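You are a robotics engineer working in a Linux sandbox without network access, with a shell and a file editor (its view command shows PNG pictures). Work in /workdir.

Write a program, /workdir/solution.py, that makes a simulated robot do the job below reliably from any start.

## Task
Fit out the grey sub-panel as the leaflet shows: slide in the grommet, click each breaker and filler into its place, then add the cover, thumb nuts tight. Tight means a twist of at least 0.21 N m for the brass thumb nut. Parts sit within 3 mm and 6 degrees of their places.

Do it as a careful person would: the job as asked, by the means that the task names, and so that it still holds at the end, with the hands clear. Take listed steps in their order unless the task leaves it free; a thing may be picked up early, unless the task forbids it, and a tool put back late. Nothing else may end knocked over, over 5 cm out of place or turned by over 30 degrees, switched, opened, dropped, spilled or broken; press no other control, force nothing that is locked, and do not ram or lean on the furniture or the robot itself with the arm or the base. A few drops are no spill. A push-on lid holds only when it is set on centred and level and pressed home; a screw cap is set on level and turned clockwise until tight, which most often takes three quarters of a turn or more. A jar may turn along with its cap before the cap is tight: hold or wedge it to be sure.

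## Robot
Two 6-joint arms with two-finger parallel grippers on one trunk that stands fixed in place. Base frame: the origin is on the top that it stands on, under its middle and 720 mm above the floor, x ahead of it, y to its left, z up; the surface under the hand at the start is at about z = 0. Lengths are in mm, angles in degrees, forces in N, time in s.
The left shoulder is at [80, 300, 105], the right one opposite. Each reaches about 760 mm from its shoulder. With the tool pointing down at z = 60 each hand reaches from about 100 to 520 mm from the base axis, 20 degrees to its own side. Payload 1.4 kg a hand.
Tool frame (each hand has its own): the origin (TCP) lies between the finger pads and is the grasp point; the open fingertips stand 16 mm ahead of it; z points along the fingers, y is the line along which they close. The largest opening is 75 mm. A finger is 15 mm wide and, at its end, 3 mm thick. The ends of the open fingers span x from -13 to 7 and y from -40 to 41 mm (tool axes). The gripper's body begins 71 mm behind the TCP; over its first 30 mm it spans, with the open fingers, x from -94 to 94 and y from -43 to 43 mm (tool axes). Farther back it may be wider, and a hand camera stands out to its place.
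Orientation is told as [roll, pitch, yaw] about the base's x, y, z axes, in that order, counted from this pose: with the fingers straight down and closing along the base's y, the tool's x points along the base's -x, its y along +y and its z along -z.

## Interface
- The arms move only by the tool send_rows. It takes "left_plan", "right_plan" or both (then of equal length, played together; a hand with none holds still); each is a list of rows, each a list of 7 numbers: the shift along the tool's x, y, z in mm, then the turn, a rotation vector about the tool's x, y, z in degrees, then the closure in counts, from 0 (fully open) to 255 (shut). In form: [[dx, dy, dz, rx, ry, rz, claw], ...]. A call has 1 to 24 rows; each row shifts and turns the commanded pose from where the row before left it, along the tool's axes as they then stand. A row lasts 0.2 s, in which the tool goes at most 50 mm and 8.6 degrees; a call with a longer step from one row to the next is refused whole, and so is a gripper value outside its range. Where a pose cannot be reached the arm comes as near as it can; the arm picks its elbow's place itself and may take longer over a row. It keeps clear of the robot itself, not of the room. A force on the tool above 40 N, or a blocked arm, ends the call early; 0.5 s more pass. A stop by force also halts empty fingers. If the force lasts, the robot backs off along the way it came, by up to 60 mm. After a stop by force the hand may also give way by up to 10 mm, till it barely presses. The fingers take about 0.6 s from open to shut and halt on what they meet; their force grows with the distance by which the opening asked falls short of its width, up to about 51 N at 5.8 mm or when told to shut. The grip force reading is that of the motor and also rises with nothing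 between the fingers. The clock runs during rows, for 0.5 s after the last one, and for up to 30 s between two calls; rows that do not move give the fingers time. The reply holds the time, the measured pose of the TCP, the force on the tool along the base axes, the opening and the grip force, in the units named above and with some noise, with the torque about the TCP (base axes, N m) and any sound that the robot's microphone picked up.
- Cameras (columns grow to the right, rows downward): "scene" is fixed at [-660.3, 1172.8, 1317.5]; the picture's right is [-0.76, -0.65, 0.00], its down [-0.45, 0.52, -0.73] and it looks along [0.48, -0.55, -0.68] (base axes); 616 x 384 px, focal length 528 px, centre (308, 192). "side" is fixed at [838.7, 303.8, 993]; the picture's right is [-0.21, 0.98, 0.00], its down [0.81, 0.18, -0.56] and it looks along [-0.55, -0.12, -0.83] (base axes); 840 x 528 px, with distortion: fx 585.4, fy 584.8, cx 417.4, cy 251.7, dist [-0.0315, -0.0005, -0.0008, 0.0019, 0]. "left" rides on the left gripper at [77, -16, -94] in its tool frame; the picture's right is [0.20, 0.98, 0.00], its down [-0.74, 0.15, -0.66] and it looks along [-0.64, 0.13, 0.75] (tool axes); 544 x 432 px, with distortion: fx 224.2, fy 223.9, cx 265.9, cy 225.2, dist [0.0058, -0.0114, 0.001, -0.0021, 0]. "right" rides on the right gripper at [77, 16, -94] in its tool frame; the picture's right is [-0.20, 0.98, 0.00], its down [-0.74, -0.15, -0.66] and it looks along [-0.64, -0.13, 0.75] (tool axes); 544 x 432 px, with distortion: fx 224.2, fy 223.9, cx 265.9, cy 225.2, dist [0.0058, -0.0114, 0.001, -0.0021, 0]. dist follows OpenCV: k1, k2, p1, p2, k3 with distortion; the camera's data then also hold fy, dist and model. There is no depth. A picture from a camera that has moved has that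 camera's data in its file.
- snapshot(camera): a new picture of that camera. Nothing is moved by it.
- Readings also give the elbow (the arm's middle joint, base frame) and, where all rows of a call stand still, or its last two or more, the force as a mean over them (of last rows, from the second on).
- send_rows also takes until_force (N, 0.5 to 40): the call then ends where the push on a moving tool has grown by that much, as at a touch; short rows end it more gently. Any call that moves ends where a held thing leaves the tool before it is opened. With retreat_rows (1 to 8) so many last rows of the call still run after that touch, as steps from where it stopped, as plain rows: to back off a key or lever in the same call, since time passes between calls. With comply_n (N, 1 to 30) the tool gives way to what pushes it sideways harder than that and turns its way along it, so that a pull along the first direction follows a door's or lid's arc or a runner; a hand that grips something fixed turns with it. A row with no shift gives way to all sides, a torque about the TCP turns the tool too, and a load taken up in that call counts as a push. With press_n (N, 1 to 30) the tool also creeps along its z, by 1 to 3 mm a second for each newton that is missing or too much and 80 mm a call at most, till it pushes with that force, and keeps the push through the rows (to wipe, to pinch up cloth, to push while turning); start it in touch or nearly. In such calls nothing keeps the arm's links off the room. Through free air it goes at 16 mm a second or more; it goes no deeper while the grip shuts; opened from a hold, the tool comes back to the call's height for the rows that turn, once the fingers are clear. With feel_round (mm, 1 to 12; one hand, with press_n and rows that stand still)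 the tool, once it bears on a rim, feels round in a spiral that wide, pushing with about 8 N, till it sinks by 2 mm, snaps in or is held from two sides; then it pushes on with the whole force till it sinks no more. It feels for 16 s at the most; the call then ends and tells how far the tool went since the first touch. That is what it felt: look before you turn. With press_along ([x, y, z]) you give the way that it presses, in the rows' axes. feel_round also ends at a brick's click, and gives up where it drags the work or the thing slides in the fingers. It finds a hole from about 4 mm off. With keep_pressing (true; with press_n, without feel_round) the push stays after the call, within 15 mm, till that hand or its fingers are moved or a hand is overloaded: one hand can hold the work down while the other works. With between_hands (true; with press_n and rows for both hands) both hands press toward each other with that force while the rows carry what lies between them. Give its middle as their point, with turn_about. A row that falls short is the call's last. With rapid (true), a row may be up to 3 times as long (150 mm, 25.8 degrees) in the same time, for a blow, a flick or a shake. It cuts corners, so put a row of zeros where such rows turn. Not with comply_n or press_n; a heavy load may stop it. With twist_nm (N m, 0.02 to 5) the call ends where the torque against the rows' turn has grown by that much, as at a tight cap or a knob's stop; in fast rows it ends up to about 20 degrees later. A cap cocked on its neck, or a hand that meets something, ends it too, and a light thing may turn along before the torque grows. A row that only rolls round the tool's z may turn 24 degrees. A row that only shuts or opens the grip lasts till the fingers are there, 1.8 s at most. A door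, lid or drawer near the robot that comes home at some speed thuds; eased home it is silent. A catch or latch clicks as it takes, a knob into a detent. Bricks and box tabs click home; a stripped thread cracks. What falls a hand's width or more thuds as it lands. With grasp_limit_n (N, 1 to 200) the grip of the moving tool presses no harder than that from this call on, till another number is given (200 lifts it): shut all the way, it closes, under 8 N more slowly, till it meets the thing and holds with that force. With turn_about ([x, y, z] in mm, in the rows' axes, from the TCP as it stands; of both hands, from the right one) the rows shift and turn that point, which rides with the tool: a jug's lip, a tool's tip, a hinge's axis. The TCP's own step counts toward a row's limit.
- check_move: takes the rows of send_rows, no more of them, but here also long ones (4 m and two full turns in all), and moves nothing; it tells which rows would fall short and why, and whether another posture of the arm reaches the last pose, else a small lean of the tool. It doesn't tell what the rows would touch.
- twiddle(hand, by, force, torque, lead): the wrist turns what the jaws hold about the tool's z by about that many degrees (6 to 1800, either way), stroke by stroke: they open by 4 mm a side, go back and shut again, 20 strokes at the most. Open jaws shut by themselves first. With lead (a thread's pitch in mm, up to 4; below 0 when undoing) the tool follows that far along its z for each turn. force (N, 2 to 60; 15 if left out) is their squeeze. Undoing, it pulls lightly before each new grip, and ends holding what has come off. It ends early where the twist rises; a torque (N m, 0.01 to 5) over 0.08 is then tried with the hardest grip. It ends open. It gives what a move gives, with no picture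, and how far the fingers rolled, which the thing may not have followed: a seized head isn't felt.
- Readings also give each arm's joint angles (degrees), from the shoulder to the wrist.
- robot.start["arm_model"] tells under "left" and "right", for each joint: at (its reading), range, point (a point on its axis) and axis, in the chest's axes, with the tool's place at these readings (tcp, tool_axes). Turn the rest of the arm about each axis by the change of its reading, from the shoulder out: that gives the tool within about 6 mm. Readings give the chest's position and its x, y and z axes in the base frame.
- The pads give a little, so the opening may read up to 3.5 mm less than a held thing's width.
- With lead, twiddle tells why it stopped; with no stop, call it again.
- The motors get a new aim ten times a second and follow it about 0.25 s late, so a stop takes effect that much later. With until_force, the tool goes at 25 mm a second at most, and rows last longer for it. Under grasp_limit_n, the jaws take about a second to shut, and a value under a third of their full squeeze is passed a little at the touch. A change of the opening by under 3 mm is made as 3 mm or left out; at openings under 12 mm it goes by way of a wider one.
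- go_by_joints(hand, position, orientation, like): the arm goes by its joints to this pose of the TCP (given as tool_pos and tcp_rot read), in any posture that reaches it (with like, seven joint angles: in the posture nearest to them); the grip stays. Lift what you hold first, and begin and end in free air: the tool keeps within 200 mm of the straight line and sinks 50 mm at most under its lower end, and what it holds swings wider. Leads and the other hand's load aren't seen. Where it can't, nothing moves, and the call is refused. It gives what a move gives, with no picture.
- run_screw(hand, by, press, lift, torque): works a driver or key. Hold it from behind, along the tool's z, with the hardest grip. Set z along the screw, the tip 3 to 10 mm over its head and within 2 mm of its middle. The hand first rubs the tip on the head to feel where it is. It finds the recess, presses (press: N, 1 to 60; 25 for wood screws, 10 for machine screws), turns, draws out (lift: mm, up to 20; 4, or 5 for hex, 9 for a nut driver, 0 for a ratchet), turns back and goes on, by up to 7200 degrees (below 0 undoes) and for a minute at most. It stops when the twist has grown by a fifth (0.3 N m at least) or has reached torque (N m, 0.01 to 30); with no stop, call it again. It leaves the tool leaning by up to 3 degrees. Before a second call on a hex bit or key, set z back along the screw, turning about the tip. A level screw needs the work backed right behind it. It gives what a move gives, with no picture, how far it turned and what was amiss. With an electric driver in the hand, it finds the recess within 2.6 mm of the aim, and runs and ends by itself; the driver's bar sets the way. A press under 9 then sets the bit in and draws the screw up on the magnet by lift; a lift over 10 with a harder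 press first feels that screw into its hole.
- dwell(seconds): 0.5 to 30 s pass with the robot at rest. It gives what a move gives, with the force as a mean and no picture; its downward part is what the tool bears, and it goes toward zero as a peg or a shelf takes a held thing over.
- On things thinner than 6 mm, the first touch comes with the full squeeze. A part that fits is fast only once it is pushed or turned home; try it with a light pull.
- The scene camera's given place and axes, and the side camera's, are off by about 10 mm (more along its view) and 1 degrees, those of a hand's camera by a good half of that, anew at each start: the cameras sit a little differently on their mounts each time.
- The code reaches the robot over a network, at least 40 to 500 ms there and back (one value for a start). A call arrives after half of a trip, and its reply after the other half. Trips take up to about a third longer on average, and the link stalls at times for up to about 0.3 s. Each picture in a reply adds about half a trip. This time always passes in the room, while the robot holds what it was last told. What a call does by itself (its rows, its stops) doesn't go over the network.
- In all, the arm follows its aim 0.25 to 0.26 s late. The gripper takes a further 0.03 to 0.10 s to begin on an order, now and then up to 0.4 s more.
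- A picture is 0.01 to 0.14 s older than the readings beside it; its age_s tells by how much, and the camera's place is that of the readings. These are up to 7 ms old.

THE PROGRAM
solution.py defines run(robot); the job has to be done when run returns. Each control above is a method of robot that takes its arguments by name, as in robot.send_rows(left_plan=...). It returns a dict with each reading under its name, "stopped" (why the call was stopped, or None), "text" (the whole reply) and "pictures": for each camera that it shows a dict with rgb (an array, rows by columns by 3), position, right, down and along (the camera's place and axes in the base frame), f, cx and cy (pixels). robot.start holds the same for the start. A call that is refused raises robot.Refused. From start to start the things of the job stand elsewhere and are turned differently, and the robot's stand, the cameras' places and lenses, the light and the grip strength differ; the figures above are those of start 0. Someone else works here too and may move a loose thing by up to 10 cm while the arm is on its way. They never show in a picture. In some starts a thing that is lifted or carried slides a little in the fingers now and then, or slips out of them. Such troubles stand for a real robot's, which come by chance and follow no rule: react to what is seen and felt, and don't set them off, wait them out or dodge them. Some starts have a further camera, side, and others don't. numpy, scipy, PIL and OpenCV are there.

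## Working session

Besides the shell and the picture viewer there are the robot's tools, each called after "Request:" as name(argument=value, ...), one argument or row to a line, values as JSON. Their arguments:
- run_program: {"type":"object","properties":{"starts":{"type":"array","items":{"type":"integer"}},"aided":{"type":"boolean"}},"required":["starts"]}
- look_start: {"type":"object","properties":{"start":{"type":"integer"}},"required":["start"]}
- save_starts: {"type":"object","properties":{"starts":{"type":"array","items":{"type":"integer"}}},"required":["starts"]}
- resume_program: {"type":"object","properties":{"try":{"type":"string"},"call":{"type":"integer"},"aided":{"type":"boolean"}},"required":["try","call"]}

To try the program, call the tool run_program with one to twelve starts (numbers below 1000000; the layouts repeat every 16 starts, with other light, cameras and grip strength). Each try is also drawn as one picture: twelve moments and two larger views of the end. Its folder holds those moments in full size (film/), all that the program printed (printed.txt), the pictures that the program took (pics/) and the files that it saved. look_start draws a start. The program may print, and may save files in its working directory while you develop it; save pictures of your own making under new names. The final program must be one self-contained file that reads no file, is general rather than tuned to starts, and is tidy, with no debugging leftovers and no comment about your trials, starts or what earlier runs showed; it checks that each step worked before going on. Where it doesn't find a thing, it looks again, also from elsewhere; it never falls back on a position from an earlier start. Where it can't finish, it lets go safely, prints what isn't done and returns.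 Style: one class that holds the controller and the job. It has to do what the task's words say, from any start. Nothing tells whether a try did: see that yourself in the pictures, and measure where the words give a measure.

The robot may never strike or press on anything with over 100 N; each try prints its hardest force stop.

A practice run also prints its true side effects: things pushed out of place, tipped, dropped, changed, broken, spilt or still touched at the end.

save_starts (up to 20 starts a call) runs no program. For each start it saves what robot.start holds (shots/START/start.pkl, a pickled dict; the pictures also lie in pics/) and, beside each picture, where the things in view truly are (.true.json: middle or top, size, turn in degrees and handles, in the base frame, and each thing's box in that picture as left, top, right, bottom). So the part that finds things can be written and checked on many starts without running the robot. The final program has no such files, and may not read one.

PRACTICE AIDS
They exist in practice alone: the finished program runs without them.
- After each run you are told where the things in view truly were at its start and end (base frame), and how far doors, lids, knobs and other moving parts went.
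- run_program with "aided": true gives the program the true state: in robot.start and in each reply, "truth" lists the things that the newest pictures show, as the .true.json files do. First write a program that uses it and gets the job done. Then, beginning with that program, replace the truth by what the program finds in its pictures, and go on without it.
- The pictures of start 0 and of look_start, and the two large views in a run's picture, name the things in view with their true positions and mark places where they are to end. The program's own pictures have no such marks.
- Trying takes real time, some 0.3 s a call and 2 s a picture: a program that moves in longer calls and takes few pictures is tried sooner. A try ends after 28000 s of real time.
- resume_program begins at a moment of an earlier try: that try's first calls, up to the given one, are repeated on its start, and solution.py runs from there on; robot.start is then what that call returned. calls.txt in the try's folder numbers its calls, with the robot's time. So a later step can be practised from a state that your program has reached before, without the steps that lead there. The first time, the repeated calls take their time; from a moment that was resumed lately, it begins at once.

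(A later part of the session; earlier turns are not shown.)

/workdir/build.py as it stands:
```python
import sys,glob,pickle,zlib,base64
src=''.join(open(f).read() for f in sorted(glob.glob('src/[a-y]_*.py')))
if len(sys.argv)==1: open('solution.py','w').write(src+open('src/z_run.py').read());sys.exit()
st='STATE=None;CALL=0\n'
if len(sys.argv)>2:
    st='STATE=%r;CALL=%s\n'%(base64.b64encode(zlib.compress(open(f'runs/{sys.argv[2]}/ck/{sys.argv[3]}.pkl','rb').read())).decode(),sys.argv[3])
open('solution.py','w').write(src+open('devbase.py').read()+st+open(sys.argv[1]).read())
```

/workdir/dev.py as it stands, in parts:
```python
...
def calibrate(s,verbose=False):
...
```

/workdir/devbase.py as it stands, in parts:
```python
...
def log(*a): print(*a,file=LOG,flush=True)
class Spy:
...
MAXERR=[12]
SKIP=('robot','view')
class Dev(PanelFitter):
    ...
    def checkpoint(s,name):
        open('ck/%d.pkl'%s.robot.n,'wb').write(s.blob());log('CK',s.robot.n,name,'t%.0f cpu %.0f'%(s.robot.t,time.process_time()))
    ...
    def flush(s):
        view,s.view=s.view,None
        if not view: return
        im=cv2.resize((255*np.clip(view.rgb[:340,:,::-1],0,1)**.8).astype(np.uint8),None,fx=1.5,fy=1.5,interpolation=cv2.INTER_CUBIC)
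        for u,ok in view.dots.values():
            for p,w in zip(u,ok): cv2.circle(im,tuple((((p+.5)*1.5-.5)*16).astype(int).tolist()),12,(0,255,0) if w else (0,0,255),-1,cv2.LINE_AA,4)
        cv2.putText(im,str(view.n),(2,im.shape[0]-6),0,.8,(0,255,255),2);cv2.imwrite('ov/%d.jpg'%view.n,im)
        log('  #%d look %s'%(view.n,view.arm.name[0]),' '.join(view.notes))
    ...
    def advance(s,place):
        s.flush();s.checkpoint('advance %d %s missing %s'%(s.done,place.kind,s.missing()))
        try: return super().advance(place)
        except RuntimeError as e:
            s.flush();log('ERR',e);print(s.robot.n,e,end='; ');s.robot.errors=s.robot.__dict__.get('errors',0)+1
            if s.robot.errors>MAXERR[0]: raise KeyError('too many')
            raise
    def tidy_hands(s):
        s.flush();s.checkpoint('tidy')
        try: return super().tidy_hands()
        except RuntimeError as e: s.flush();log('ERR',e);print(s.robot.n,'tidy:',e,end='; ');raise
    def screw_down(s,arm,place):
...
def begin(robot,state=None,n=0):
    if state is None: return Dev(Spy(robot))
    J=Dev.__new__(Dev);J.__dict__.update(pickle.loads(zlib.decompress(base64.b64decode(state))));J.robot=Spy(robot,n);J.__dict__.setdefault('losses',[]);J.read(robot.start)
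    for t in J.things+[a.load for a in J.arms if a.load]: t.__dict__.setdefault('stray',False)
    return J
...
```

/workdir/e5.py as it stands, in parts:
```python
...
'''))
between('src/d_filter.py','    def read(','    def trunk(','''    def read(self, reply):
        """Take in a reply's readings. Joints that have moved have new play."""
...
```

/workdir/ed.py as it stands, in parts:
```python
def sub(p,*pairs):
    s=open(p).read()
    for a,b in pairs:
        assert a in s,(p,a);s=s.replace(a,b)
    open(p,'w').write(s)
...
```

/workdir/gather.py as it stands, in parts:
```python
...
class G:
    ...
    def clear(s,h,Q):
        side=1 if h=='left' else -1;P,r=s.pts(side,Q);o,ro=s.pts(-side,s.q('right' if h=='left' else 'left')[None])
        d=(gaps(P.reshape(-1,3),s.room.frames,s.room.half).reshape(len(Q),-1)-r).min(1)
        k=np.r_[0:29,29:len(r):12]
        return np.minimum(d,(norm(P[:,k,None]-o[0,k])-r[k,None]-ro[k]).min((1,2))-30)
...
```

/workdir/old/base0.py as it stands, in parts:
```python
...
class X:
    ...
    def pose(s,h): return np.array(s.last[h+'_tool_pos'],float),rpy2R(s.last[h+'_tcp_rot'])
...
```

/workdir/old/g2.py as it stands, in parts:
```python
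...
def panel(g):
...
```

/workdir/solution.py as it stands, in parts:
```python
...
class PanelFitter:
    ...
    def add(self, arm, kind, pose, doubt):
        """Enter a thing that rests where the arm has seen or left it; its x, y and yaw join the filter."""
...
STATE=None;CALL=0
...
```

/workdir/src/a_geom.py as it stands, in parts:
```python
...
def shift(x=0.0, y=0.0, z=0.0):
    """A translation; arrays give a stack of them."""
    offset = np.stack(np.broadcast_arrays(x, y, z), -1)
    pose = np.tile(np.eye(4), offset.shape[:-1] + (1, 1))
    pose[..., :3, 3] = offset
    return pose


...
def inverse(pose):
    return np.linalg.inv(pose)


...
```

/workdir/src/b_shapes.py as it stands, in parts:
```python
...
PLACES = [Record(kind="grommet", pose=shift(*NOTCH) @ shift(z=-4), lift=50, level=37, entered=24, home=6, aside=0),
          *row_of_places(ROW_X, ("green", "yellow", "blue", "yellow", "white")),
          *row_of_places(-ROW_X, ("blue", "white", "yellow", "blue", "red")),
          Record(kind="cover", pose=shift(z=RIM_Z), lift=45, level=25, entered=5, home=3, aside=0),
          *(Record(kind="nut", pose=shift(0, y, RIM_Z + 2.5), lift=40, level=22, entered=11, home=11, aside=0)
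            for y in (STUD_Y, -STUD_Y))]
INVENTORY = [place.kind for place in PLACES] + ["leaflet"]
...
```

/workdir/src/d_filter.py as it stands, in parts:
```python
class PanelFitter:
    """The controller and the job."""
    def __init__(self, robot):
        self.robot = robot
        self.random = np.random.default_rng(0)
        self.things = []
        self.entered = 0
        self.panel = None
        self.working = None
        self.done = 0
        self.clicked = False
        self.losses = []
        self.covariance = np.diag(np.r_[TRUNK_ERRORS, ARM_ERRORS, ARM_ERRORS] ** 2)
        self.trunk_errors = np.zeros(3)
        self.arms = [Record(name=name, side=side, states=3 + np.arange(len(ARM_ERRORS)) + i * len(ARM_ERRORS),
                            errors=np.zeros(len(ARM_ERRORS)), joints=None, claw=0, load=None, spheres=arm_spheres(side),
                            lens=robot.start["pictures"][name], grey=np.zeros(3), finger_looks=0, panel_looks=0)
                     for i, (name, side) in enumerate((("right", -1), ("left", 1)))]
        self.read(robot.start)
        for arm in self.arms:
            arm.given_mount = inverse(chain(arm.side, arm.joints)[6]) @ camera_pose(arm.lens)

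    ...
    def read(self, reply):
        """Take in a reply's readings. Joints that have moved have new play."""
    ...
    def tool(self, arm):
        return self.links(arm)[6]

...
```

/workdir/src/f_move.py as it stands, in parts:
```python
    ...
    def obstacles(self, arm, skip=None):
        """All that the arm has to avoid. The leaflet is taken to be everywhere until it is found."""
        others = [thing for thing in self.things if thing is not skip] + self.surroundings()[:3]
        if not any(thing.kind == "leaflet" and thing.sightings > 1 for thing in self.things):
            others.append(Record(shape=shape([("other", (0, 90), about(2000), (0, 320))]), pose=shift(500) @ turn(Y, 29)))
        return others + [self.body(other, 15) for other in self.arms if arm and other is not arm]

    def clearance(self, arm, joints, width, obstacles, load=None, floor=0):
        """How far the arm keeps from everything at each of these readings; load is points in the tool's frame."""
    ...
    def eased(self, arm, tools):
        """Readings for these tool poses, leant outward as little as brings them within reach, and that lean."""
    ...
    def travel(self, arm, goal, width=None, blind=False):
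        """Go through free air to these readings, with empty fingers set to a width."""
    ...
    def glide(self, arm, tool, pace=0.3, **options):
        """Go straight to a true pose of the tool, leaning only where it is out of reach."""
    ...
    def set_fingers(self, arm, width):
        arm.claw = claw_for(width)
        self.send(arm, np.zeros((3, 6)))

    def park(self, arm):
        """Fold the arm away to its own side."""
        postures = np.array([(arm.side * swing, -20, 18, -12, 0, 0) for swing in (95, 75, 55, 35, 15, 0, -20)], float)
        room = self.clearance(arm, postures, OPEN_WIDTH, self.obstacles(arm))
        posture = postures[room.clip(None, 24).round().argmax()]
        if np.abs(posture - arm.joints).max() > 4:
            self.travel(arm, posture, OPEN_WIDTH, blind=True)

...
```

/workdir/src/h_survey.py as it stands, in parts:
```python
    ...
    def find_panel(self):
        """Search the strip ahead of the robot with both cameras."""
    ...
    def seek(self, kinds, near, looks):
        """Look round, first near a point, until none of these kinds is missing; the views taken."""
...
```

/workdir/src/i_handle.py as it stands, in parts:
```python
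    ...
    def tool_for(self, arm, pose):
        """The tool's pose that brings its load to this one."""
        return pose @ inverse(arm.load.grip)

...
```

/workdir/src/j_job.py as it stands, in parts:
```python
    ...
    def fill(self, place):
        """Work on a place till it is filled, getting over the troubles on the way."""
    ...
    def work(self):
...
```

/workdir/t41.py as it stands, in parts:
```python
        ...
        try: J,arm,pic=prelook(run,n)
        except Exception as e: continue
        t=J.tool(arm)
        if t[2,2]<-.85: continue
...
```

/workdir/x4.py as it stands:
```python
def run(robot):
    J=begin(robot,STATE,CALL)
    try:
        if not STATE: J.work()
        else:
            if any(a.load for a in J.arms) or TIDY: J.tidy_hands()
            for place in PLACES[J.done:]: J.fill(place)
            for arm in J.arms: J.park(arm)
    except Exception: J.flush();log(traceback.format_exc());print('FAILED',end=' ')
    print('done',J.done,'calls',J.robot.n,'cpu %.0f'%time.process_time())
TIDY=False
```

```bash
cd /workdir && cat src/h_survey.py src/i_handle.py src/j_job.py
```

```text
    # Finding the things.

    def glance(self, arm):
        return self.view_of(arm, self.robot.snapshot(camera=arm.name)["pictures"][arm.name])

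    def look(self, arm):
        """Take a picture and bring all that shows in it up to date."""
        view = self.glance(arm)
        view.panel_found = arm.panel_looks >= 2 and self.track(view, self.panel)
        if not view.panel_found and view.panel_found is not None and not arm.load:
            view.panel_found = self.seek_panel(view)
        arm.panel_looks += bool(view.panel_found)
        if arm.panel_looks >= 3:
            self.review(view)
        return view

    def review(self, view):
        """Measure the known things, drop those that are gone, and enter new ones."""
        for thing in sorted(self.things, key=lambda thing: norm(thing.pose[:3, 3] - view.camera[:3, 3])):
            if thing is not self.panel and self.track(view, thing) is False:
                if thing.sightings > 1:
                    self.doubt(thing)
                else:
                    thing.misses += 1
                if thing.misses > min(thing.sightings, 3) or self.colours_of(view, thing, thing.pose)[0] < 0.4:
                    self.forget(thing)
        if self.missing():
            self.discover(view)

    def lookouts(self, arm):
        """Clear postures from which the camera looks at the table."""
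        postures = self.random.uniform((-120, -25, -62, -32, -40, -104), (120, 60, 40, -11, 40, 104), (9000, 6))
        height = self.links(arm, postures)[:, 6, Z, 3]
        postures = postures[(height > 125) & (height < 230)]
        return postures[self.clearance(arm, postures, OPEN_WIDTH, self.obstacles(arm)) > self.berth(arm) + 3]

    def in_sight(self, arm, joints, points, farthest, steepest):
        """Which of the points the camera has in view at each of the readings, near enough and from high enough."""
        cameras = self.links(arm, joints)[:, 6] @ self.mount(arm)
        local = carry(inverse(cameras), points)
        clear = cv2.erode(hand_mask(arm.lens, arm.side, OPEN_WIDTH, self.mount(arm)), np.ones((25, 25)))
        shows = (sample(clear, project(arm.lens, local)) > 0.5) & (local[..., Z] > 50)
        return shows & (norm(local) < farthest) & (cameras[:, None, Z, 3] - points[:, Z] > steepest * norm(local))

    def visit(self, arm, posture):
        """Look from a posture, if there is a way to it."""
        try:
            self.travel(arm, posture, OPEN_WIDTH, blind=True)
        except RuntimeError:
            return None
        return self.look(arm)

    def find_panel(self):
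        """Search the strip ahead of the robot with both cameras."""
        for arm in self.arms:
            self.look(arm)
        x, y = grid(np.arange(200, 401, 50.0), np.arange(-500, 501, 50.0))
        cells, wanted = np.c_[x, y, 0 * x + 15], np.ones(len(x))
        for arm in [arm for arm in self.arms for _ in range(3)] * 4:
            if self.panel:
                return
            postures = self.lookouts(arm)
            postures = postures[np.abs(postures[:, 0] + 25 * arm.side) < 45]
            seen = self.in_sight(arm, postures, cells, 430, 0.55)
            best = (seen @ wanted / (1 + np.abs(postures - arm.joints).max(1) / 100)).argmax()
            wanted[seen[best]] *= 0.3
            self.visit(arm, postures[best])
        if not self.panel:
            raise RuntimeError("the panel is not found")

    def calibrate(self, arm):
        """Learn an arm's errors by looking at the panel from very different postures."""
        self.engage(arm)
        x, y = grid(np.linspace(-100, 100, 5), np.linspace(-120, 120, 5))
        visited = [arm.joints]
        while arm.panel_looks < 7 and len(visited) < 16:
            postures = self.lookouts(arm)
            share = self.in_sight(arm, postures, carry(self.panel.pose, np.c_[x, y, 0 * x + 20]), 470, 0.5).mean(1)
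            postures = postures[share >= (0.7 if arm.panel_looks > 2 else 0.85) * share.max()]
            visited.append(postures[norm((postures[:, None] - visited) * (2, 2, 2, 3, 2, 0.7)).min(1).argmax()])
            self.visit(arm, visited[-1])
        if arm.panel_looks < 3:
            raise RuntimeError(f"the {arm.name} camera does not find the panel")

    def seek(self, kinds, near, looks):
        """Look round, first near a point, until none of these kinds is missing; the views taken."""
        x, y = grid(np.arange(-20, 601, 40.0), np.arange(-600, 661, 40.0) + self.panel.pose[Y, 3])
        cells = np.c_[x, y, 0 * x + 15]
        wanted = np.ones(len(cells)) if near is None else 0.01 + np.exp(-(norm(cells[:, :2] - near[:2]) / 130) ** 2)
        views = []
        for _ in range(looks):
            missing = set(kinds) & set(self.missing())
            if not missing:
                break
            unsure = [thing for thing in self.things if thing.kind in missing and (thing.misses or thing.sightings < 2)]
            spots = np.concatenate([cells] + [carry(thing.pose, thing.shape.landmarks) for thing in unsure])
            weights = np.r_[wanted, np.full(len(spots) - len(cells), wanted.sum() / 100)]
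            choices = []
            for arm in self.arms:
                postures = self.lookouts(arm)
                seen = self.in_sight(arm, postures, spots, SIGHT, 0.55)
                moves = np.abs(postures - arm.joints).max(1)
                merits = seen @ weights * (moves > 15) / (200 + moves + 100 * (arm is not self.working))
                choices.append((merits.max(), arm, postures[merits.argmax()], seen[merits.argmax(), :len(cells)]))
            _, arm, posture, seen = max(choices, key=lambda choice: choice[0])
            self.engage(arm)
            view = self.visit(arm, posture)
            wanted[seen] *= 0.7
            if view:
                eye = view.camera[:3, 3]
                wanted[seen] *= np.where(cast(eye, cells[seen] - eye, gather(self.scenery(view)))[0] > 1, 0.3, 1)
                views.append(view)
        return views

    def seek_stray(self, kind, near, views):
        """Enter a lost thing that lies askew, or on another, if the views show it."""
        sure = [thing for thing in self.things if thing.sightings > 1 and not thing.misses]
        found = stray_pose(list(find_clues(views, sure, self.surroundings())), kind, near, sure, self.random)
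        if found.edges > max(1, 0.27 * found.showing) and found.showing > 1.5 and abs(found.gap) < 6:
            outline = carry(found.pose, SHAPES[kind].footprint)
            self.things = sure + [thing for thing in self.things if (thing.misses or thing.sightings < 2)
                                  and thing.kind != kind and room_around(outline, 0, [thing]).min() > 0]
            thing = self.add(self.working, kind, found.pose, (1, 1, 2))
            thing.sightings, thing.stray = 2, True

    def search(self, needed):
        """Find what has got lost, near where it was; the kind that is needed now, anywhere."""
        for kind, point in self.losses[::-1]:
            views = self.seek([kind], point, 8)
            if views and kind in self.missing():
                self.seek_stray(kind, point, views)
        self.seek([needed], None, 25)
        self.losses = [(kind, point) for kind, point in self.losses if kind in self.missing()]

    # Taking and leaving things.

    def check_load(self, arm):
        """Raise if what the hand held is gone."""
        if arm.load and arm.width < arm.load.width - 7:
            thing, arm.load = arm.load, None
            self.doubt(thing)
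            raise RuntimeError(f"the {thing.kind} has slipped out of the fingers")

    def measure_load(self, view):
        """Measure how the held thing lies in the fingers. It is trusted to lie as it did unless it has clearly slid."""
        arm, thing = view.arm, view.arm.load
        tool = self.tool(arm)
        lever = np.eye(6)
        lever[:3, 3:] = np.radians(np.cross(np.eye(3), thing.grip[:3, 3])).T
        lever = np.kron(np.eye(2), tool[:3, :3]) @ lever
        firm, loose = (lever @ np.diag(np.square((slide, 0.4, slide, 0.4, swing, 0.4))) @ lever.T
                       for slide, swing in ((0.15, 0.1), (5, 8)))
        fit, edges = self.fit(view, thing, thing.pose, thing.pose, firm, 3), seen_edges(view, thing, thing.pose, [])
        if not fit:
            return False
        for start in (thing.pose, rough_align(view, edges, thing.pose, loose, (5, 3.5, 2.5, 2), self.random)):
            slid = self.fit(view, thing, start, thing.pose, loose)
            if slid and slid.share > fit.share + 0.12:
                fit = slid
        if fit.share > 0.45:
            thing.pose, thing.grip = fit.pose, inverse(tool) @ fit.pose
        return fit.share > 0.45

    def take(self, move):
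        """Grip a thing, after a last look at it, and lift it."""
        arm, thing, hold = move.arm, move.thing, move.hold
        thing.failures.append(move.choice)
        self.engage(arm)
        self.travel(arm, self.eased(arm, thing.pose @ hold.tool @ shift(z=-BACK_OFF))[0], hold.opening)
        self.look(arm)
        if thing.misses or not any(other is thing for other in self.things):
            raise RuntimeError(f"the {thing.kind} is not where it was")
        self.glide(arm, thing.pose @ hold.tool @ shift(z=-BACK_OFF + 8))
        if self.glide(arm, thing.pose @ hold.tool @ shift(z=-3), until_force=20)["stopped"]:
            self.doubt(thing)
            raise RuntimeError(f"the fingers have met something at the {thing.kind}")
        self.track(self.glance(arm), thing)
        if self.settle(arm, thing.pose @ hold.tool, 1.2, 3) > 5:
            raise RuntimeError(f"the fingers do not get to the {thing.kind}")
        self.set_fingers(arm, 0)
        if not -5 < arm.width - hold.width < 2.5:
            self.doubt(thing)
            self.set_fingers(arm, hold.opening)
            raise RuntimeError(f"the fingers do not hold the {thing.kind} as they should")
        thing.width, thing.grip = arm.width, centred(inverse(self.tool(arm)) @ thing.pose, inverse(hold.tool))
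        self.forget(thing)
        arm.load = thing
        self.glide(arm, shift(z=LIFT) @ self.tool(arm))

    def tool_for(self, arm, pose):
        """The tool's pose that brings its load to this one."""
        return pose @ inverse(arm.load.grip)

    def bring(self, arm, pose, lift):
        """Carry the load to a place above a pose, and look how it lies in the fingers there."""
        above = self.eased(arm, shift(z=lift) @ self.tool_for(arm, pose))[0]
        if np.isnan(above).any():
            raise RuntimeError(f"the {arm.name} arm cannot reach")
        self.travel(arm, above)
        self.measure_load(self.look(arm))

    def check_room(self, arm, pose):
        """Raise if the load has slid so that the hand can't leave it at this pose."""
        joints = self.joints_for(arm, self.tool_for(arm, pose)[None])
        if self.slack(arm, joints)[0] < -1 or self.clearance(arm, joints, arm.width + 6, self.obstacles(None))[0] < -2:
            raise RuntimeError(f"the {arm.load.kind} lies badly in the fingers")

    def press(self, arm, force, count, steps=0):
        """Push straight down for some rows, which shift and turn by the steps along the base's axes."""
        self.move_by(arm, np.zeros((count, 6)) + steps, press_n=force, press_along=[*map(float, -self.tool(arm)[Z, :3])])

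    def let_go(self, arm, opening):
        """Open the fingers and draw them back."""
        self.relax(arm)
        arm.load = None
        self.set_fingers(arm, opening)
        self.glide(arm, self.tool(arm) @ shift(z=-BACK_OFF))

    def set_down(self, move):
        """Leave the load on the table, and find it there again."""
        arm, kind = move.arm, move.arm.load.kind
        self.bring(arm, move.pose, LIFT)
        self.check_room(arm, shift(z=3) @ move.pose)
        if self.glide(arm, shift(z=8) @ self.tool_for(arm, move.pose), until_force=15)["stopped"]:
            self.look(arm)
            raise RuntimeError(f"the {kind} has met something on its way down")
        self.settle(arm, shift(z=4) @ self.tool_for(arm, move.pose), 2, 2)
        self.press(arm, 3, 4)
        x, y, _, _, _, yaw = twist_between(move.pose, arm.load.pose)
        thing = self.add(arm, kind, nudge(move.pose, (x, y, 0, 0, 0, yaw)), (3, 3, 3))
        thing.sightings, thing.votes = 2, arm.load.votes
        self.let_go(arm, move.hold.opening)
        self.look(arm)

    def shove(self, move):
        """Push a thing along the table with the shut fingertips."""
        arm, thing, before = move.arm, move.thing, move.thing.pose[:3, 3]
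        self.engage(arm)
        self.travel(arm, self.joints_for(arm, move.start @ shift(z=-BACK_OFF)), 0)
        self.look(arm)
        if thing.misses:
            raise RuntimeError(f"the {thing.kind} is not where it was")
        correction = shift(*thing.pose[:3, 3] - before)
        self.glide(arm, correction @ move.start @ shift(z=-BACK_OFF + 8))
        if not self.glide(arm, correction @ move.start @ shift(z=-3), until_force=15)["stopped"]:
            self.settle(arm, correction @ move.start, 2, 2)
            self.glide(arm, correction @ move.end, until_force=15)
            thing.pose = shift(*(self.tool(arm) - move.end)[:2, 3]) @ move.pose
        self.doubt(thing)
        self.glide(arm, self.tool(arm) @ shift(z=-BACK_OFF))

    # The job.

    def goals(self, place):
        """The two poses in which a part fits its place."""
        return self.panel.pose @ place.pose @ turn(Z, np.array([0, 180]))

    def goal(self, place, thing):
        """The pose in its place that is nearest to the thing's."""
        poses = self.goals(place)
        if thing.kind == "nut":
            return nudge(poses[0], (0, 0, 0, 0, 0, twist_between(poses[0], thing.pose)[5]))
        return max(poses, key=lambda pose: pose[:3, X] @ thing.pose[:3, X])

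    def height(self, arm, place):
        """How far the load is above its place."""
        return (arm.load.pose - self.goal(place, arm.load))[Z, 3]

    def rub(self, arm):
        """Rub the load round on its place, lightly; the soft arm makes little of the circle that it is sent."""
        circle = 6 * turn(Z, np.arange(0, 361, 30))[:, :3, X]
        steps = np.diff(circle, axis=0, prepend=0, append=0)
        self.press(arm, 3, len(steps), np.pad(steps, ((0, 0), (0, 3))))

    def push_home(self, arm, place):
        """Press the load into its place, and ease off. True if it is home: a breaker by its click, the rest by their height."""
        if place.kind in POLES:
            for force, count in ((12, 5), (30, 8), (30, 14)):
                if not self.clicked:
                    upright = twist_between(arm.load.pose, self.goal(place, arm.load)) * (0, 0, 0, 1, 1, 0)
                    self.press(arm, force, count, upright / count)
            for _ in range(2):
                if not self.clicked and self.height(arm, place) < place.entered:
                    self.glide(arm, shift(z=-8) @ self.tool(arm), 0.1, until_force=8)
        elif place.kind != "nut" and self.height(arm, place) < place.entered:
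            self.press(arm, 10, 5)
            for _ in range(3):
                if self.height(arm, place) > 2:
                    self.relax(arm)
                    self.press(arm, 10, 5)
        low = self.height(arm, place) < place.home
        self.press(arm, 2, 5)
        return self.clicked if place.kind in POLES else low

    def enter(self, arm, place, goal):
        """Bring the load over its place and let it down, each time at the likeliest spot not yet tried, till it is home."""
        aside = shift(*self.panel.pose[:3, Y] * place.aside)
        self.bring(arm, aside @ goal, place.lift)
        self.clicked = False
        spots = np.transpose(grid(np.arange(-4, 4.1, 0.5), np.arange(-4, 4.1, 0.5)))
        odds, drift = np.exp(-norm(spots @ self.tool(arm)[:2, :2] / (2.5, 1.7)) ** 2), np.zeros(2)
        for _ in range(5 if place.kind in POLES else 12):
            self.check_room(arm, self.goal(place, arm.load))
            self.glide(arm, aside @ shift(z=place.level + 4) @ self.tool_for(arm, self.goal(place, arm.load)), until_force=15)
            self.measure_load(self.look(arm))
            aim, goal = spots[odds.argmax()] - drift, self.goal(place, arm.load)
            self.settle(arm, shift(*aim, place.level) @ self.tool_for(arm, goal), 1.0, 6)
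            self.press(arm, 4, 3 + int(place.level / 3.5))
            landed = twist_between(goal, arm.load.pose)[:2]
            if self.height(arm, place) > place.entered:
                self.rub(arm)
            if self.push_home(arm, place):
                return
            odds *= 1 - 0.9 * np.exp(-(norm(spots - landed) / (1.3 if place.kind in POLES else 1)) ** 2)
            drift = (drift + np.clip(landed - aim, -1.5, 1.5)) / 2
            self.glide(arm, shift(z=place.level + 8 - self.height(arm, place)) @ self.tool(arm), until_force=25)
            self.measure_load(self.glance(arm))
        raise RuntimeError(f"the {place.kind} does not go in")

    def stroke(self, arm, place, height):
        """Readings that turn the hand clockwise on a nut at this height, as far as the wrist allows."""
        tools = self.goals(place)[0] @ shift(z=height) @ turn(Z, np.arange(0, 360, 7.5)) @ GRASPS["nut"][0].tool
        joints = self.joints_for(arm, tools)
        joints = joints[self.slack(arm, joints) > 3]
        joints = joints[np.argsort(-joints[:, 5])]
        joints = joints[self.clearance(arm, joints, 42, self.obstacles(arm)) > 1]
        return max(np.split(joints, np.flatnonzero(np.diff(joints[:, 5]) < -12) + 1), key=len)

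    def tighten(self, arm, friction):
        """Turn on in small steps for as long as the nut resists. True once it is tight."""
        most = 0
        for step in range(30):
            if self.slack(arm, arm.joints) < 3 or step > 8 and most < 0.1:
                break
            twist = self.send(arm, [(0, 0, 0, 0, 0, 3), np.zeros(6), np.zeros(6)])[arm.name + "_moment"][Z] - friction
            if min(twist, most + 0.12) > TIGHT:
                return True
            most = max(most, twist)
        return False

    def screw_down(self, arm, place):
        """Run the nut that the hand holds down its stud, stroke by stroke, and tighten it."""
        height, arm.load, turned, frictions = self.height(arm, place), None, 0, [0.05]
        while turned < 2 * THREAD_TURN:
            way = self.stroke(arm, place, max(height - THREAD_PITCH * turned / 360, 0.5))
            if turned:
                self.set_fingers(arm, 42)
                self.follow(arm, list(way[way[:, 5] > arm.joints[5] + 2][::-1]), 1)
                self.settle(arm, self.links(arm, way[0])[6], 1.5, 2)
                self.set_fingers(arm, 0)
            if not 22 < arm.width < 30:
                raise RuntimeError("the nut is not on its stud")
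            start, options = arm.joints[5], {"press_n": 3} if turned < 360 else {}
            reply = self.follow(arm, list(way[way[:, 5] < start - 2]), 1, twist_nm=0.2, **options)
            turned += max(start - arm.joints[5], 30)
            if not reply["stopped"]:
                frictions.append(reply[arm.name + "_moment"][Z])
            elif self.tighten(arm, max(np.median(frictions), 0)):
                return turned
        raise RuntimeError("the nut does not get tight")

    def fit_in(self, move, place):
        """Put the load into its place; from then on it is a part of the panel."""
        arm, thing = move.arm, move.arm.load
        self.enter(arm, place, move.pose)
        pose = self.goal(place, thing)
        if place.kind == "nut":
            self.screw_down(arm, place)
        self.let_go(arm, move.hold.width + 10)
        self.check_place(arm, thing, pose)
        self.panel.shape = shape(self.panel.shape.boxes + placed(inverse(self.panel.pose) @ pose, thing.shape.boxes))
        self.done += 1

    def check_place(self, arm, thing, pose):
        """Raise unless a picture, or a second one from higher up, shows the thing in its place."""
        for again in (False, True):
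            if again:
                self.glide(arm, shift(z=30) @ self.tool(arm))
            view = self.look(arm) if again else self.glance(arm)
            fit = self.fit(view, thing, pose, pose, np.diag(np.square([3, 3, 4, 3, 3, 3])))
            if fit and fit.share > 0.42 and self.colours_of(view, thing, pose)[0] > 0.6:
                miss = twist_between(pose, fit.pose)
                if norm(miss[:3]) < 3.5 and norm(miss[3:]) < 6:
                    return
        self.doubt(thing)
        raise RuntimeError(f"the {thing.kind} is not in its place")

    def make_room(self, place, things):
        """No part can be brought to the place as things stand: move one of them, or what crowds it or the place."""
        holds, goals = [hold for hold in GRASPS[place.kind] if hold.fits], self.goals(place)
        costs = [self.station_costs(arm, things[0], goal, holds, place.lift, place.level) for arm in self.arms for goal in goals]
        centres = [thing.pose[:3, 3] for thing in things] if np.isfinite(costs).any() else [goals[0, :3, 3]]
        loose = [(norm(centres - thing.pose[:3, 3]).min() - thing.shape.radius, thing) for thing in self.things if thing.kind in GRASPS]
        for distance, thing in sorted(loose, key=lambda pair: pair[0] * self.random.uniform(0.7, 1.3)):
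            if distance < 130:
                move = not any(thing is other for other in things) and self.plan(thing, None, spare=True)
                if move:
                    self.take(move)
                    return self.set_down(move)
                move = self.plan_shove(thing)
                if move:
                    return self.shove(move)
        raise RuntimeError(f"no way is found to bring a {place.kind} to its place")

    def advance(self, place):
        """One move toward filling a place."""
        self.search(place.kind)
        things = [thing for thing in self.things if thing.kind == place.kind and thing.sightings and not thing.misses]
        things = [thing for thing in self.things if thing.stray][:1] or things
        if not things:
            raise RuntimeError(f"no {place.kind} is found")
        aim = place if things[0].kind == place.kind else None
        moves = [move for thing in things if (move := self.plan(thing, aim))]
        moves = moves or [move for thing in things if (move := self.plan(thing, aim, spare=True))]
        if not moves:
            return self.make_room(place, things)
        move = min(moves, key=lambda move: move.cost)
        self.take(move)
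        return self.fit_in(move, place) if move.last else self.set_down(move)

    def tidy_hands(self):
        """After a trouble, get the working hand into free air and its load onto the table."""
        arm = self.working
        self.withdraw(arm, blind=not arm.load)
        if arm.load:
            self.measure_load(self.glance(arm))
            self.set_down(self.plan_set_down(arm))

    def fill(self, place):
        """Work on a place till it is filled, getting over the troubles on the way."""
        done, trouble = self.done, None
        for _ in range(16):
            try:
                if trouble:
                    self.tidy_hands()
                trouble = None
                self.advance(place)
            except RuntimeError as error:
                trouble = error
            if self.done > done:
                return
        raise trouble or RuntimeError(f"the {place.kind} does not get to its place")

    def work(self):
        self.find_panel()
        for arm in self.arms:
            self.calibrate(arm)
        self.seek(INVENTORY, None, 40)
        for place in PLACES:
            self.fill(place)
        for arm in self.arms:
            self.park(arm)
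```

```bash
cd /workdir && cat > src/z_run.py <<'EOF'

    def give_up(self, trouble):
        """Tell what is left to do, leave what is held on the table and get the hands clear."""
        print(f"Stopped: {trouble}. Not done:", ", ".join([place.kind for place in PLACES[self.done:]] + ["parking the arms"]))
        for arm in sorted(self.arms, key=lambda arm: arm is not self.working):
            for step in (self.tidy_hand, self.tidy_hand, self.park):
                try:
                    step(arm)
                except self.troubles as error:
                    print(f"The {arm.name} hand is not clear: {error}.")


def run(robot):
    fitter = PanelFitter(robot)
    try:
        fitter.work()
    except fitter.troubles as trouble:
        fitter.give_up(trouble)
EOF
cat lg.py; cat ed.py; cat x5.py; cat x6.py; ls runs | tail -20
```

```text
import sys,re
run,a,b=sys.argv[1],int(sys.argv[2]),int(sys.argv[3]);n=0
for l in open(f'runs/{run}/log.txt'):
    m=re.match(r'\s*(#|CK )(\d+)',l)
    if m: n=int(m.group(2))
    if a<=n<=b:
        l=l.rstrip().replace('; the commanded pose is now the measured one','').replace("'until_force'",'uf').replace("'press_n'",'pn')
        if len(sys.argv)<5: l=re.sub(r' M\[[^\]]*\]','',l)
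        l=re.sub(r' +',' ',l)
        print((" " if l.startswith((" miss"," ==")) else "\n")+l[:230],end="")
def sub(p,*pairs):
    s=open(p).read()
    for a,b in pairs:
        assert a in s,(p,a);s=s.replace(a,b)
    open(p,'w').write(s)
def between(p,a,b,new):
    s=open(p).read();i=s.index(a);j=s.index(b,i) if b else len(s);open(p,'w').write(s[:i]+new+s[j:])
def run(robot):
    J=begin(robot);arm=J.arms[0];rng=np.random.default_rng(1);out=[];now=chain(arm.side,arm.joints)[6]
    while len(out)<900:
        r,a,z=rng.uniform((70,-150,10),(260,150,140));T=shift(60+r*np.cos(np.radians(a)),-300+r*np.sin(np.radians(a)),z)@turn(X,rng.normal()*15)@turn(Y,rng.normal()*15)@turn(Z,rng.uniform(0,360))@DOWN
        q=solve_joints(arm.side,T)
        if J.slack(arm,q)<1: continue
        c=J.clearance(arm,q[None],75,[FIXTURES])[0]
        if c<-5: continue
        row=twist_between(np.eye(4),inverse(now)@T)
        try: t=robot.check_move(right_plan=[[*map(float,row),0]])['text']
        except robot.Refused as e: t='REF '+str(e)
        out.append((q,c,t))
    pickle.dump(out,open('probe.pkl','wb'))
def run(robot):
    J=begin(robot,STATE,831);J.read(robot.start);arm=J.arms[0];arm.claw=255;place=PLACES[13]
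    J.glide(arm,shift(z=25)@J.tool(arm));J.enter(arm,place,J.goal(place,arm.load));print(J.robot.n,J.height(arm,place))
018_start1
019_start0
019_start11
019_start12
019_start2
019_start4
019_start7
019_start9
020_start5
021_start5
022_start5
023_start5
024_start5
025_start0
025_start11
025_start12
025_start2
025_start4
025_start7
025_start9
```

```bash
cd /workdir && python3 - <<'EOF'
from ed import *
sub('src/j_job.py',('''    def tidy_hands(self):
        """After a trouble, get the working hand into free air and its load onto the table."""
        arm = self.working
''','''    def tidy_hand(self, arm):
        """After a trouble, get a hand into free air and its load onto the table."""
'''),('self.tidy_hands()','self.tidy_hand(self.working)'),('except RuntimeError as error:','except self.troubles as error:'))
sub('src/d_filter.py',('        self.robot = robot\n','        self.robot = robot\n        self.troubles = (RuntimeError, ValueError, robot.Refused)\n'))
sub('devbase.py',("SKIP=('robot','view')","SKIP=('robot','view','troubles')"),
("""        except RuntimeError as e:
            s.flush();log('ERR',e);print""","""        except Exception as e:
            s.flush();log('ERR',e,'' if type(e) is RuntimeError else traceback.format_exc());print"""),
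("""    def tidy_hands(s):
        s.flush();s.checkpoint('tidy')
        try: return super().tidy_hands()
        except RuntimeError as e: s.flush();log('ERR',e);""","""    def tidy_hand(s,arm):
        s.flush();s.checkpoint('tidy')
        try: return super().tidy_hand(arm)
        except Exception as e: s.flush();log('ERR',e,'' if type(e) is RuntimeError else traceback.format_exc());"""),
("J.robot=Spy(robot,n);","J.robot=Spy(robot,n);J.troubles=(RuntimeError,ValueError,robot.Refused);"))
sub('x4.py',('J.tidy_hands()','J.tidy_hand(J.working)'))
sub('build.py',("glob.glob('src/[a-y]_*.py')))","glob.glob('src/[a-z]_*.py')))"),("open('solution.py','w').write(src+open('src/z_run.py').read());sys.exit()","open('solution.py','w').write(src);sys.exit()"))
EOF
for r in runs/019_start* runs/025_start* runs/01[0-8]*; do [ -f $r/log.txt ] && grep -B3 "ERR.*slipped" $r/log.txt | cut -c1-150 | sed "s|^|${r#runs/} |"; done | head -70
```

```text
025_start11   #479 r 5  t791 F[-0.3, 0.1, -1.5] M[0.0, -0.02, -0.01] w57.4 
025_start11      miss [-3.6  3.2 -6.8  0.6  0.9  0.1]
025_start11   #480 r 24  t793 F[1.7, -1.1, 1.1] M[0.03, 0.06, -0.03] w0.0 heard: thud stopped in row 6 (right hand): the held thing left the tool; the commanded p
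025_start11 ERR the yellow has slipped out of the fingers
025_start12   #371 r 5  t746 F[-0.3, -0.2, -2.0] M[-0.02, 0.0, -0.02] w57.6 
025_start12      miss [ 0.1  0.1 -1.9  0.1 -0.   0. ]
025_start12   #372 r 24  t752 F[1.0, 2.2, -0.7] M[-0.02, 0.02, -0.02] w0.0 stopped in row 24 (right hand): the held thing left the tool; the commanded pose is now
025_start12 ERR the yellow has slipped out of the fingers
025_start12 --
025_start12   #552 r 5  t1154 F[-0.4, -0.4, -1.2] M[0.01, 0.02, 0.01] w57.6 
025_start12      miss [-2.1  2.6 -9.6  1.   1.1  0.1]
025_start12   #553 r 24  t1160 F[0.5, -0.7, 0.5] M[-0.02, 0.02, 0.02] w0.0 stopped in row 20 (right hand): the held thing left the tool; the commanded pose is now
025_start12 ERR the yellow has slipped out of the fingers
025_start12 --
025_start12      miss [-0.5  3.2 -3.8  0.8  0.3 -0.1]
025_start12   #1071 r 24  t2219 F[0.1, 0.3, -0.6] M[-0.05, 0.07, -0.04] w57.6 
025_start12   #1072 r 4  t2221 F[0.8, 1.3, -1.3] M[-0.01, 0.02, 0.0] w2.0 stopped in row 4 (right hand): the held thing left the tool; the commanded pose is now t
025_start12 ERR the yellow has slipped out of the fingers
025_start12 --
025_start12      miss [-0.4 -0.1 -0.7 -0.2 -0.2 -0. ]
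025_start12   #1157 r 3  t2405 F[-2.0, 0.9, 0.6] M[-0.02, 0.0, -0.04] w57.6 
025_start12   #1158 r 5  t2406 F[0.6, -0.7, -0.3] M[0.01, 0.0, -0.05] w35.2 stopped in row 5 (right hand): the held thing left the tool; the commanded pose is now
025_start12 ERR the yellow has slipped out of the fingers
025_start12 --
025_start12   #1621 r 5  t3352 F[0.3, -0.1, -0.9] M[0.0, -0.03, 0.01] w57.6 
025_start12      miss [-1.   1.3 -3.   0.2  0.2 -0. ]
025_start12   #1622 r 24  t3358 F[-0.2, -0.5, -1.5] M[0.01, -0.06, 0.02] w0.0 stopped in row 24 (right hand): the held thing left the tool; the commanded pose is 
025_start12 ERR the blue has slipped out of the fingers
025_start9   #207 r 5  t366 F[0.6, -0.2, -1.2] M[-0.02, 0.01, -0.01] w57.3 
025_start9      miss [-0.2  0.7 -6.4  0.7  0.2  0.1]
025_start9   #208 r 17  t370 F[-2.0, -0.4, -1.0] M[0.02, -0.03, -0.05] w0.0 stopped in row 17 (right hand): the held thing left the tool; the commanded pose is n
025_start9 ERR the yellow has slipped out of the fingers
010_start12   #159 send r 5  t309 F[0.5, 0.2, -1.2] M[-0.02, -0.02, 0.0] w57.6 
010_start12      miss [ 1.   -0.6  -2.42  0.24  0.1  -0.01]
010_start12   #160 send r 14  t312 F[0.9, -1.4, 0.0] M[0.02, 0.05, 0.04] w0.0 stopped in row 13 (right hand): the held thing left the tool; the commanded pose is 
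010_start12 ERR the yellow has slipped out of the fingers
016_start10   #216 l 5  t468 F[0.5, -0.6, -1.3] M[-0.01, -0.03, 0.02] w57.5 
016_start10      miss [-0.3  0.2 -3.1  0.1  0.2  0. ]
016_start10   #217 l 11  t472 F[0.1, 0.3, -0.5] M[0.01, -0.02, -0.02] w0.0 heard: thud stopped in row 11 (left hand): the held thing left the tool; the commanded 
016_start10 ERR the yellow has slipped out of the fingers
016_start10 --
016_start10   #1814 look l LOAD True 0.91>0.92 [-0. -0. -0.]
016_start10   #1815 l 24  t3826 F[-0.1, -1.3, -1.7] M[0.01, -0.04, -0.05] w57.1 stops so far: 6, the hardest at 46 N
016_start10   #1816 l 13  t3829 F[1.5, 1.1, 1.6] M[-0.03, 0.04, 0.06] w0.0 stops so far: 6, the hardest at 46 N stopped in row 7 (left hand): the held thing left 
016_start10 ERR the white has slipped out of the fingers
```

```bash
cd /workdir && cat > x7.py <<'EOF'
MAXERR[0]=40
DROP=0.6;UPTO=5
def run(robot):
    rng=np.random.default_rng(int(robot.start['pictures']['left']['rgb'].sum()))
    dropped=set();old=PanelFitter.fit_in
    def fit_in(s,move,place):
        arm=move.arm
        if s.done not in dropped and rng.random()<DROP:
            for _ in range(50):
                p=shift(*rng.uniform((-115,-135),(115,135)),0)@s.panel.pose;T=move.pose.copy()
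                if place.kind!='cover': T[:2,3]=p[:2,3]
                else: T[:2,3]+=rng.normal(size=2)*50
                T[Z,3]=max(T[Z,3]+place.lift,86)+rng.uniform(0,25);q=s.eased(arm,s.tool_for(arm,T))[0]
                if np.isfinite(q).all() and s.clearance(arm,q[None],arm.width,s.obstacles(arm))[0]>10: break
            dropped.add(s.done);s.travel(arm,q);log('DROP',place.kind,(inverse(s.panel.pose)@T)[:3,3].round())
            s.set_fingers(arm,min(75,arm.width+12));s.glide(arm,shift(z=40)@s.tool(arm));s.set_fingers(arm,0)
        dropped.add(s.done)
        return old(s,move,place)
    PanelFitter.fit_in=fit_in
    J=begin(robot,STATE,CALL)
    try:
        if not STATE:
            J.find_panel()
            for arm in J.arms: J.calibrate(arm)
            J.seek(INVENTORY,None,40)
        else:
            dropped.add(J.done);J.tidy_hand(J.working)
        for place in PLACES[J.done:UPTO]: J.fill(place)
        for arm in J.arms: J.park(arm)
    except Exception: J.flush();log(traceback.format_exc());print('FAILED',end=' ')
    print('done',J.done,'calls',J.robot.n,'cpu %.0f'%time.process_time())
EOF
python3 build.py x7.py && python3 -c "import solution"
```

```text
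(no output)
```

Request:
run_program(
  starts=[0,2,7],
  aided=true,
)

```text
start 0: the program ran to its end; ended at 687 s after 353 calls; force stops 0; side effects: none; picture: runs/026_start0/film.png
truly, at the start (base frame, mm): black cable grommet middle [161.0, 609.0, 17.0], turned 90.0 degrees; grey panel cover middle [289.0, 421.0, 13.0], turned 7.0 degrees; green double breaker middle [449.0, 169.0, 25.0], turned -121.0 degrees; yellow single breaker middle [396.0, -35.0, 12.0], turned 110.0 degrees; blue single breaker middle [514.0, -158.0, 12.0], turned 167.0 degrees; yellow single breaker middle [127.0, -11.0, 12.0], turned 150.0 degrees; white blank filler middle [133.0, -126.0, 12.0], turned 40.0 degrees; blue single breaker middle [400.0, -186.0, 12.0], turned 41.0 degrees; white blank filler middle [286.0, -271.0, 12.0], turned -174.0 degrees; yellow single breaker middle [276.0, -114.0, 12.0], turned 156.0 degrees; blue single breaker middle [115.0, 126.0, 12.0], turned 104.0 degrees; red double breaker middle [234.0, -368.0, 25.0], turned 114.0 degrees; brass thumb nut middle [536.0, 489.0, 9.0], turned -58.0 degrees; brass thumb nut middle [509.0, 405.0, 9.0], turned -110.0 degrees; leaflet middle [609.0, 141.0, 133.0], turned -91.0 degrees
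truly, at the end (base frame, mm): black cable grommet middle [233.0, 119.0, 28.0], turned -90.0 degrees; grey panel cover middle [344.0, 442.0, 13.0], turned 165.0 degrees; green double breaker middle [379.0, 601.0, 25.0], turned -79.0 degrees; yellow single breaker middle [396.0, -35.0, 12.0], turned 110.0 degrees; blue single breaker middle [514.0, -158.0, 12.0], turned 167.0 degrees; yellow single breaker middle [127.0, -11.0, 12.0], turned 150.0 degrees; white blank filler middle [133.0, -126.0, 12.0], turned 40.0 degrees; blue single breaker middle [400.0, -186.0, 12.0], turned 41.0 degrees; white blank filler middle [286.0, -271.0, 12.0], turned -174.0 degrees; yellow single breaker middle [276.0, -114.0, 12.0], turned 156.0 degrees; blue single breaker middle [115.0, 126.0, 12.0], turned 104.0 degrees; red double breaker middle [234.0, -368.0, 25.0], turned 114.0 degrees; brass thumb nut middle [536.0, 489.0, 9.0], turned -58.0 degrees; brass thumb nut middle [509.0, 405.0, 9.0], turned -110.0 degrees; handle dome middle [245.0, -805.0, 16.0], turned -90.0 degrees; leaflet middle [609.0, 141.0, 133.0], turned -91.0 degrees
78 the grommet has slipped out of the fingers; solution.py:1909: UserWarning: Gimbal lock detected. Setting third angle to zero since it is not possible to uniquely determine all angles.
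  self.take(move)
120 the fingers do not hold the grommet as they should; 194 no grommet is found; 353 no way is found to bring a grommet to its place; 353 no way is found to bring a grommet to its place; 353 no way is found to bring a grommet to its place; 353 no way is found to bring a grommet to its place; FAILED done 0 calls 353 cpu 179

start 2: the program ran to its end; ended at 1048 s after 554 calls; force stops 0; side effects: none; picture: runs/026_start2/film.png
truly, at the start (base frame, mm): black cable grommet middle [421.0, 754.0, 17.0], turned -121.0 degrees; grey panel cover middle [134.0, 620.0, 13.0], turned 146.0 degrees; green double breaker middle [229.0, 152.0, 25.0], turned 119.0 degrees; yellow single breaker middle [431.0, 102.0, 12.0], turned -65.0 degrees; blue single breaker middle [374.0, 201.0, 31.0], turned 91.0 degrees; yellow single breaker middle [76.0, -84.0, 12.0], turned -23.0 degrees; white blank filler middle [216.0, 56.0, 12.0], turned -43.0 degrees; blue single breaker middle [341.0, 83.0, 12.0], turned 80.0 degrees; white blank filler middle [212.0, -45.0, 12.0], turned -93.0 degrees; yellow single breaker middle [297.0, -57.0, 12.0], turned -154.0 degrees; blue single breaker middle [419.0, -21.0, 12.0], turned 111.0 degrees; red double breaker middle [-3.0, 150.0, 25.0], turned 131.0 degrees; brass thumb nut middle [333.0, 799.0, 9.0], turned -54.0 degrees; brass thumb nut middle [259.0, 855.0, 9.0], turned 177.0 degrees; leaflet middle [604.0, 241.0, 133.0], turned -89.0 degrees; handle dome middle [330.0, -605.0, 16.0], turned -90.0 degrees
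truly, at the end (base frame, mm): black cable grommet middle [188.0, 340.0, 39.0], turned -90.0 degrees; grey panel cover middle [134.0, 620.0, 13.0], turned 146.0 degrees; green double breaker middle [340.0, 391.0, 45.0], turned -90.0 degrees; yellow single breaker middle [362.0, 443.0, 35.0], turned 85.0 degrees; blue single breaker middle [340.0, 328.0, 45.0], turned -90.0 degrees; yellow single breaker middle [340.0, 302.0, 45.0], turned -90.0 degrees; white blank filler middle [216.0, 56.0, 12.0], turned -43.0 degrees; blue single breaker middle [341.0, 83.0, 12.0], turned 80.0 degrees; white blank filler middle [212.0, -45.0, 12.0], turned -93.0 degrees; yellow single breaker middle [340.0, 353.0, 45.0], turned -90.0 degrees; blue single breaker middle [419.0, -21.0, 12.0], turned 111.0 degrees; red double breaker middle [-3.0, 150.0, 25.0], turned 131.0 degrees; brass thumb nut middle [259.0, 855.0, 9.0], turned 177.0 degrees; handle dome middle [245.0, -605.0, 16.0], turned -90.0 degrees; handle dome middle [330.0, -605.0, 16.0], turned -90.0 degrees
260 the blue has slipped out of the fingers; 383 the yellow has slipped out of the fingers; done 5 calls 554 cpu 172

start 7: the program ran to its end; ended at 1310 s after 681 calls; force stops 0; side effects: none; picture: runs/026_start7/film.png
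truly, at the start (base frame, mm): black cable grommet middle [127.0, 450.0, 17.0], turned -139.0 degrees; grey panel cover middle [355.0, 440.0, 13.0], turned -5.0 degrees; green double breaker middle [432.0, -201.0, 25.0], turned 170.0 degrees; yellow single breaker middle [16.0, -118.0, 12.0], turned -34.0 degrees; blue single breaker middle [107.0, 118.0, 12.0], turned 25.0 degrees; yellow single breaker middle [108.0, -70.0, 12.0], turned 9.0 degrees; white blank filler middle [265.0, -84.0, 12.0], turned -1.0 degrees; blue single breaker middle [161.0, -313.0, 12.0], turned 2.0 degrees; white blank filler middle [398.0, -315.0, 12.0], turned 5.0 degrees; yellow single breaker middle [232.0, -188.0, 12.0], turned 28.0 degrees; blue single breaker middle [437.0, 104.0, 12.0], turned 98.0 degrees; red double breaker middle [437.0, -29.0, 25.0], turned -150.0 degrees; brass thumb nut middle [277.0, 636.0, 9.0], turned -167.0 degrees; brass thumb nut middle [341.0, 731.0, 9.0], turned -138.0 degrees; leaflet middle [609.0, 172.0, 133.0], turned -92.0 degrees
truly, at the end (base frame, mm): black cable grommet middle [188.0, 140.0, 39.0], turned 90.0 degrees; grey panel cover middle [355.0, 440.0, 13.0], turned -5.0 degrees; green double breaker middle [340.0, 191.0, 45.0], turned -90.0 degrees; yellow single breaker middle [339.0, 102.0, 45.0], turned 90.0 degrees; blue single breaker middle [340.0, 128.0, 45.0], turned -90.0 degrees; yellow single breaker middle [524.0, -276.0, 12.0], turned -63.0 degrees; white blank filler middle [267.0, -79.0, 12.0], turned 178.0 degrees; blue single breaker middle [161.0, -313.0, 12.0], turned 2.0 degrees; white blank filler middle [398.0, -315.0, 12.0], turned 5.0 degrees; yellow single breaker middle [340.0, 153.0, 45.0],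 turned -90.0 degrees; blue single breaker middle [435.0, 101.0, 12.0], turned 102.0 degrees; red double breaker middle [465.0, -103.0, 25.0], turned -153.0 degrees; brass thumb nut middle [277.0, 636.0, 9.0], turned -167.0 degrees; brass thumb nut middle [341.0, 731.0, 9.0], turned -138.0 degrees; handle dome middle [245.0, -805.0, 16.0], turned -90.0 degrees
137 the fingers do not get to the green; 262 the yellow has slipped out of the fingers; 288 the yellow has slipped out of the fingers; 317 the yellow has slipped out of the fingers; 440 the blue has slipped out of the fingers; 458 the blue is not where it was; 582 the yellow has slipped out of the fingers; solution.py:1909: UserWarning: Gimbal lock detected. Setting third angle to zero since it is not possible to uniquely determine all angles.
  self.take(move)
done 5 calls 681 cpu 220
```

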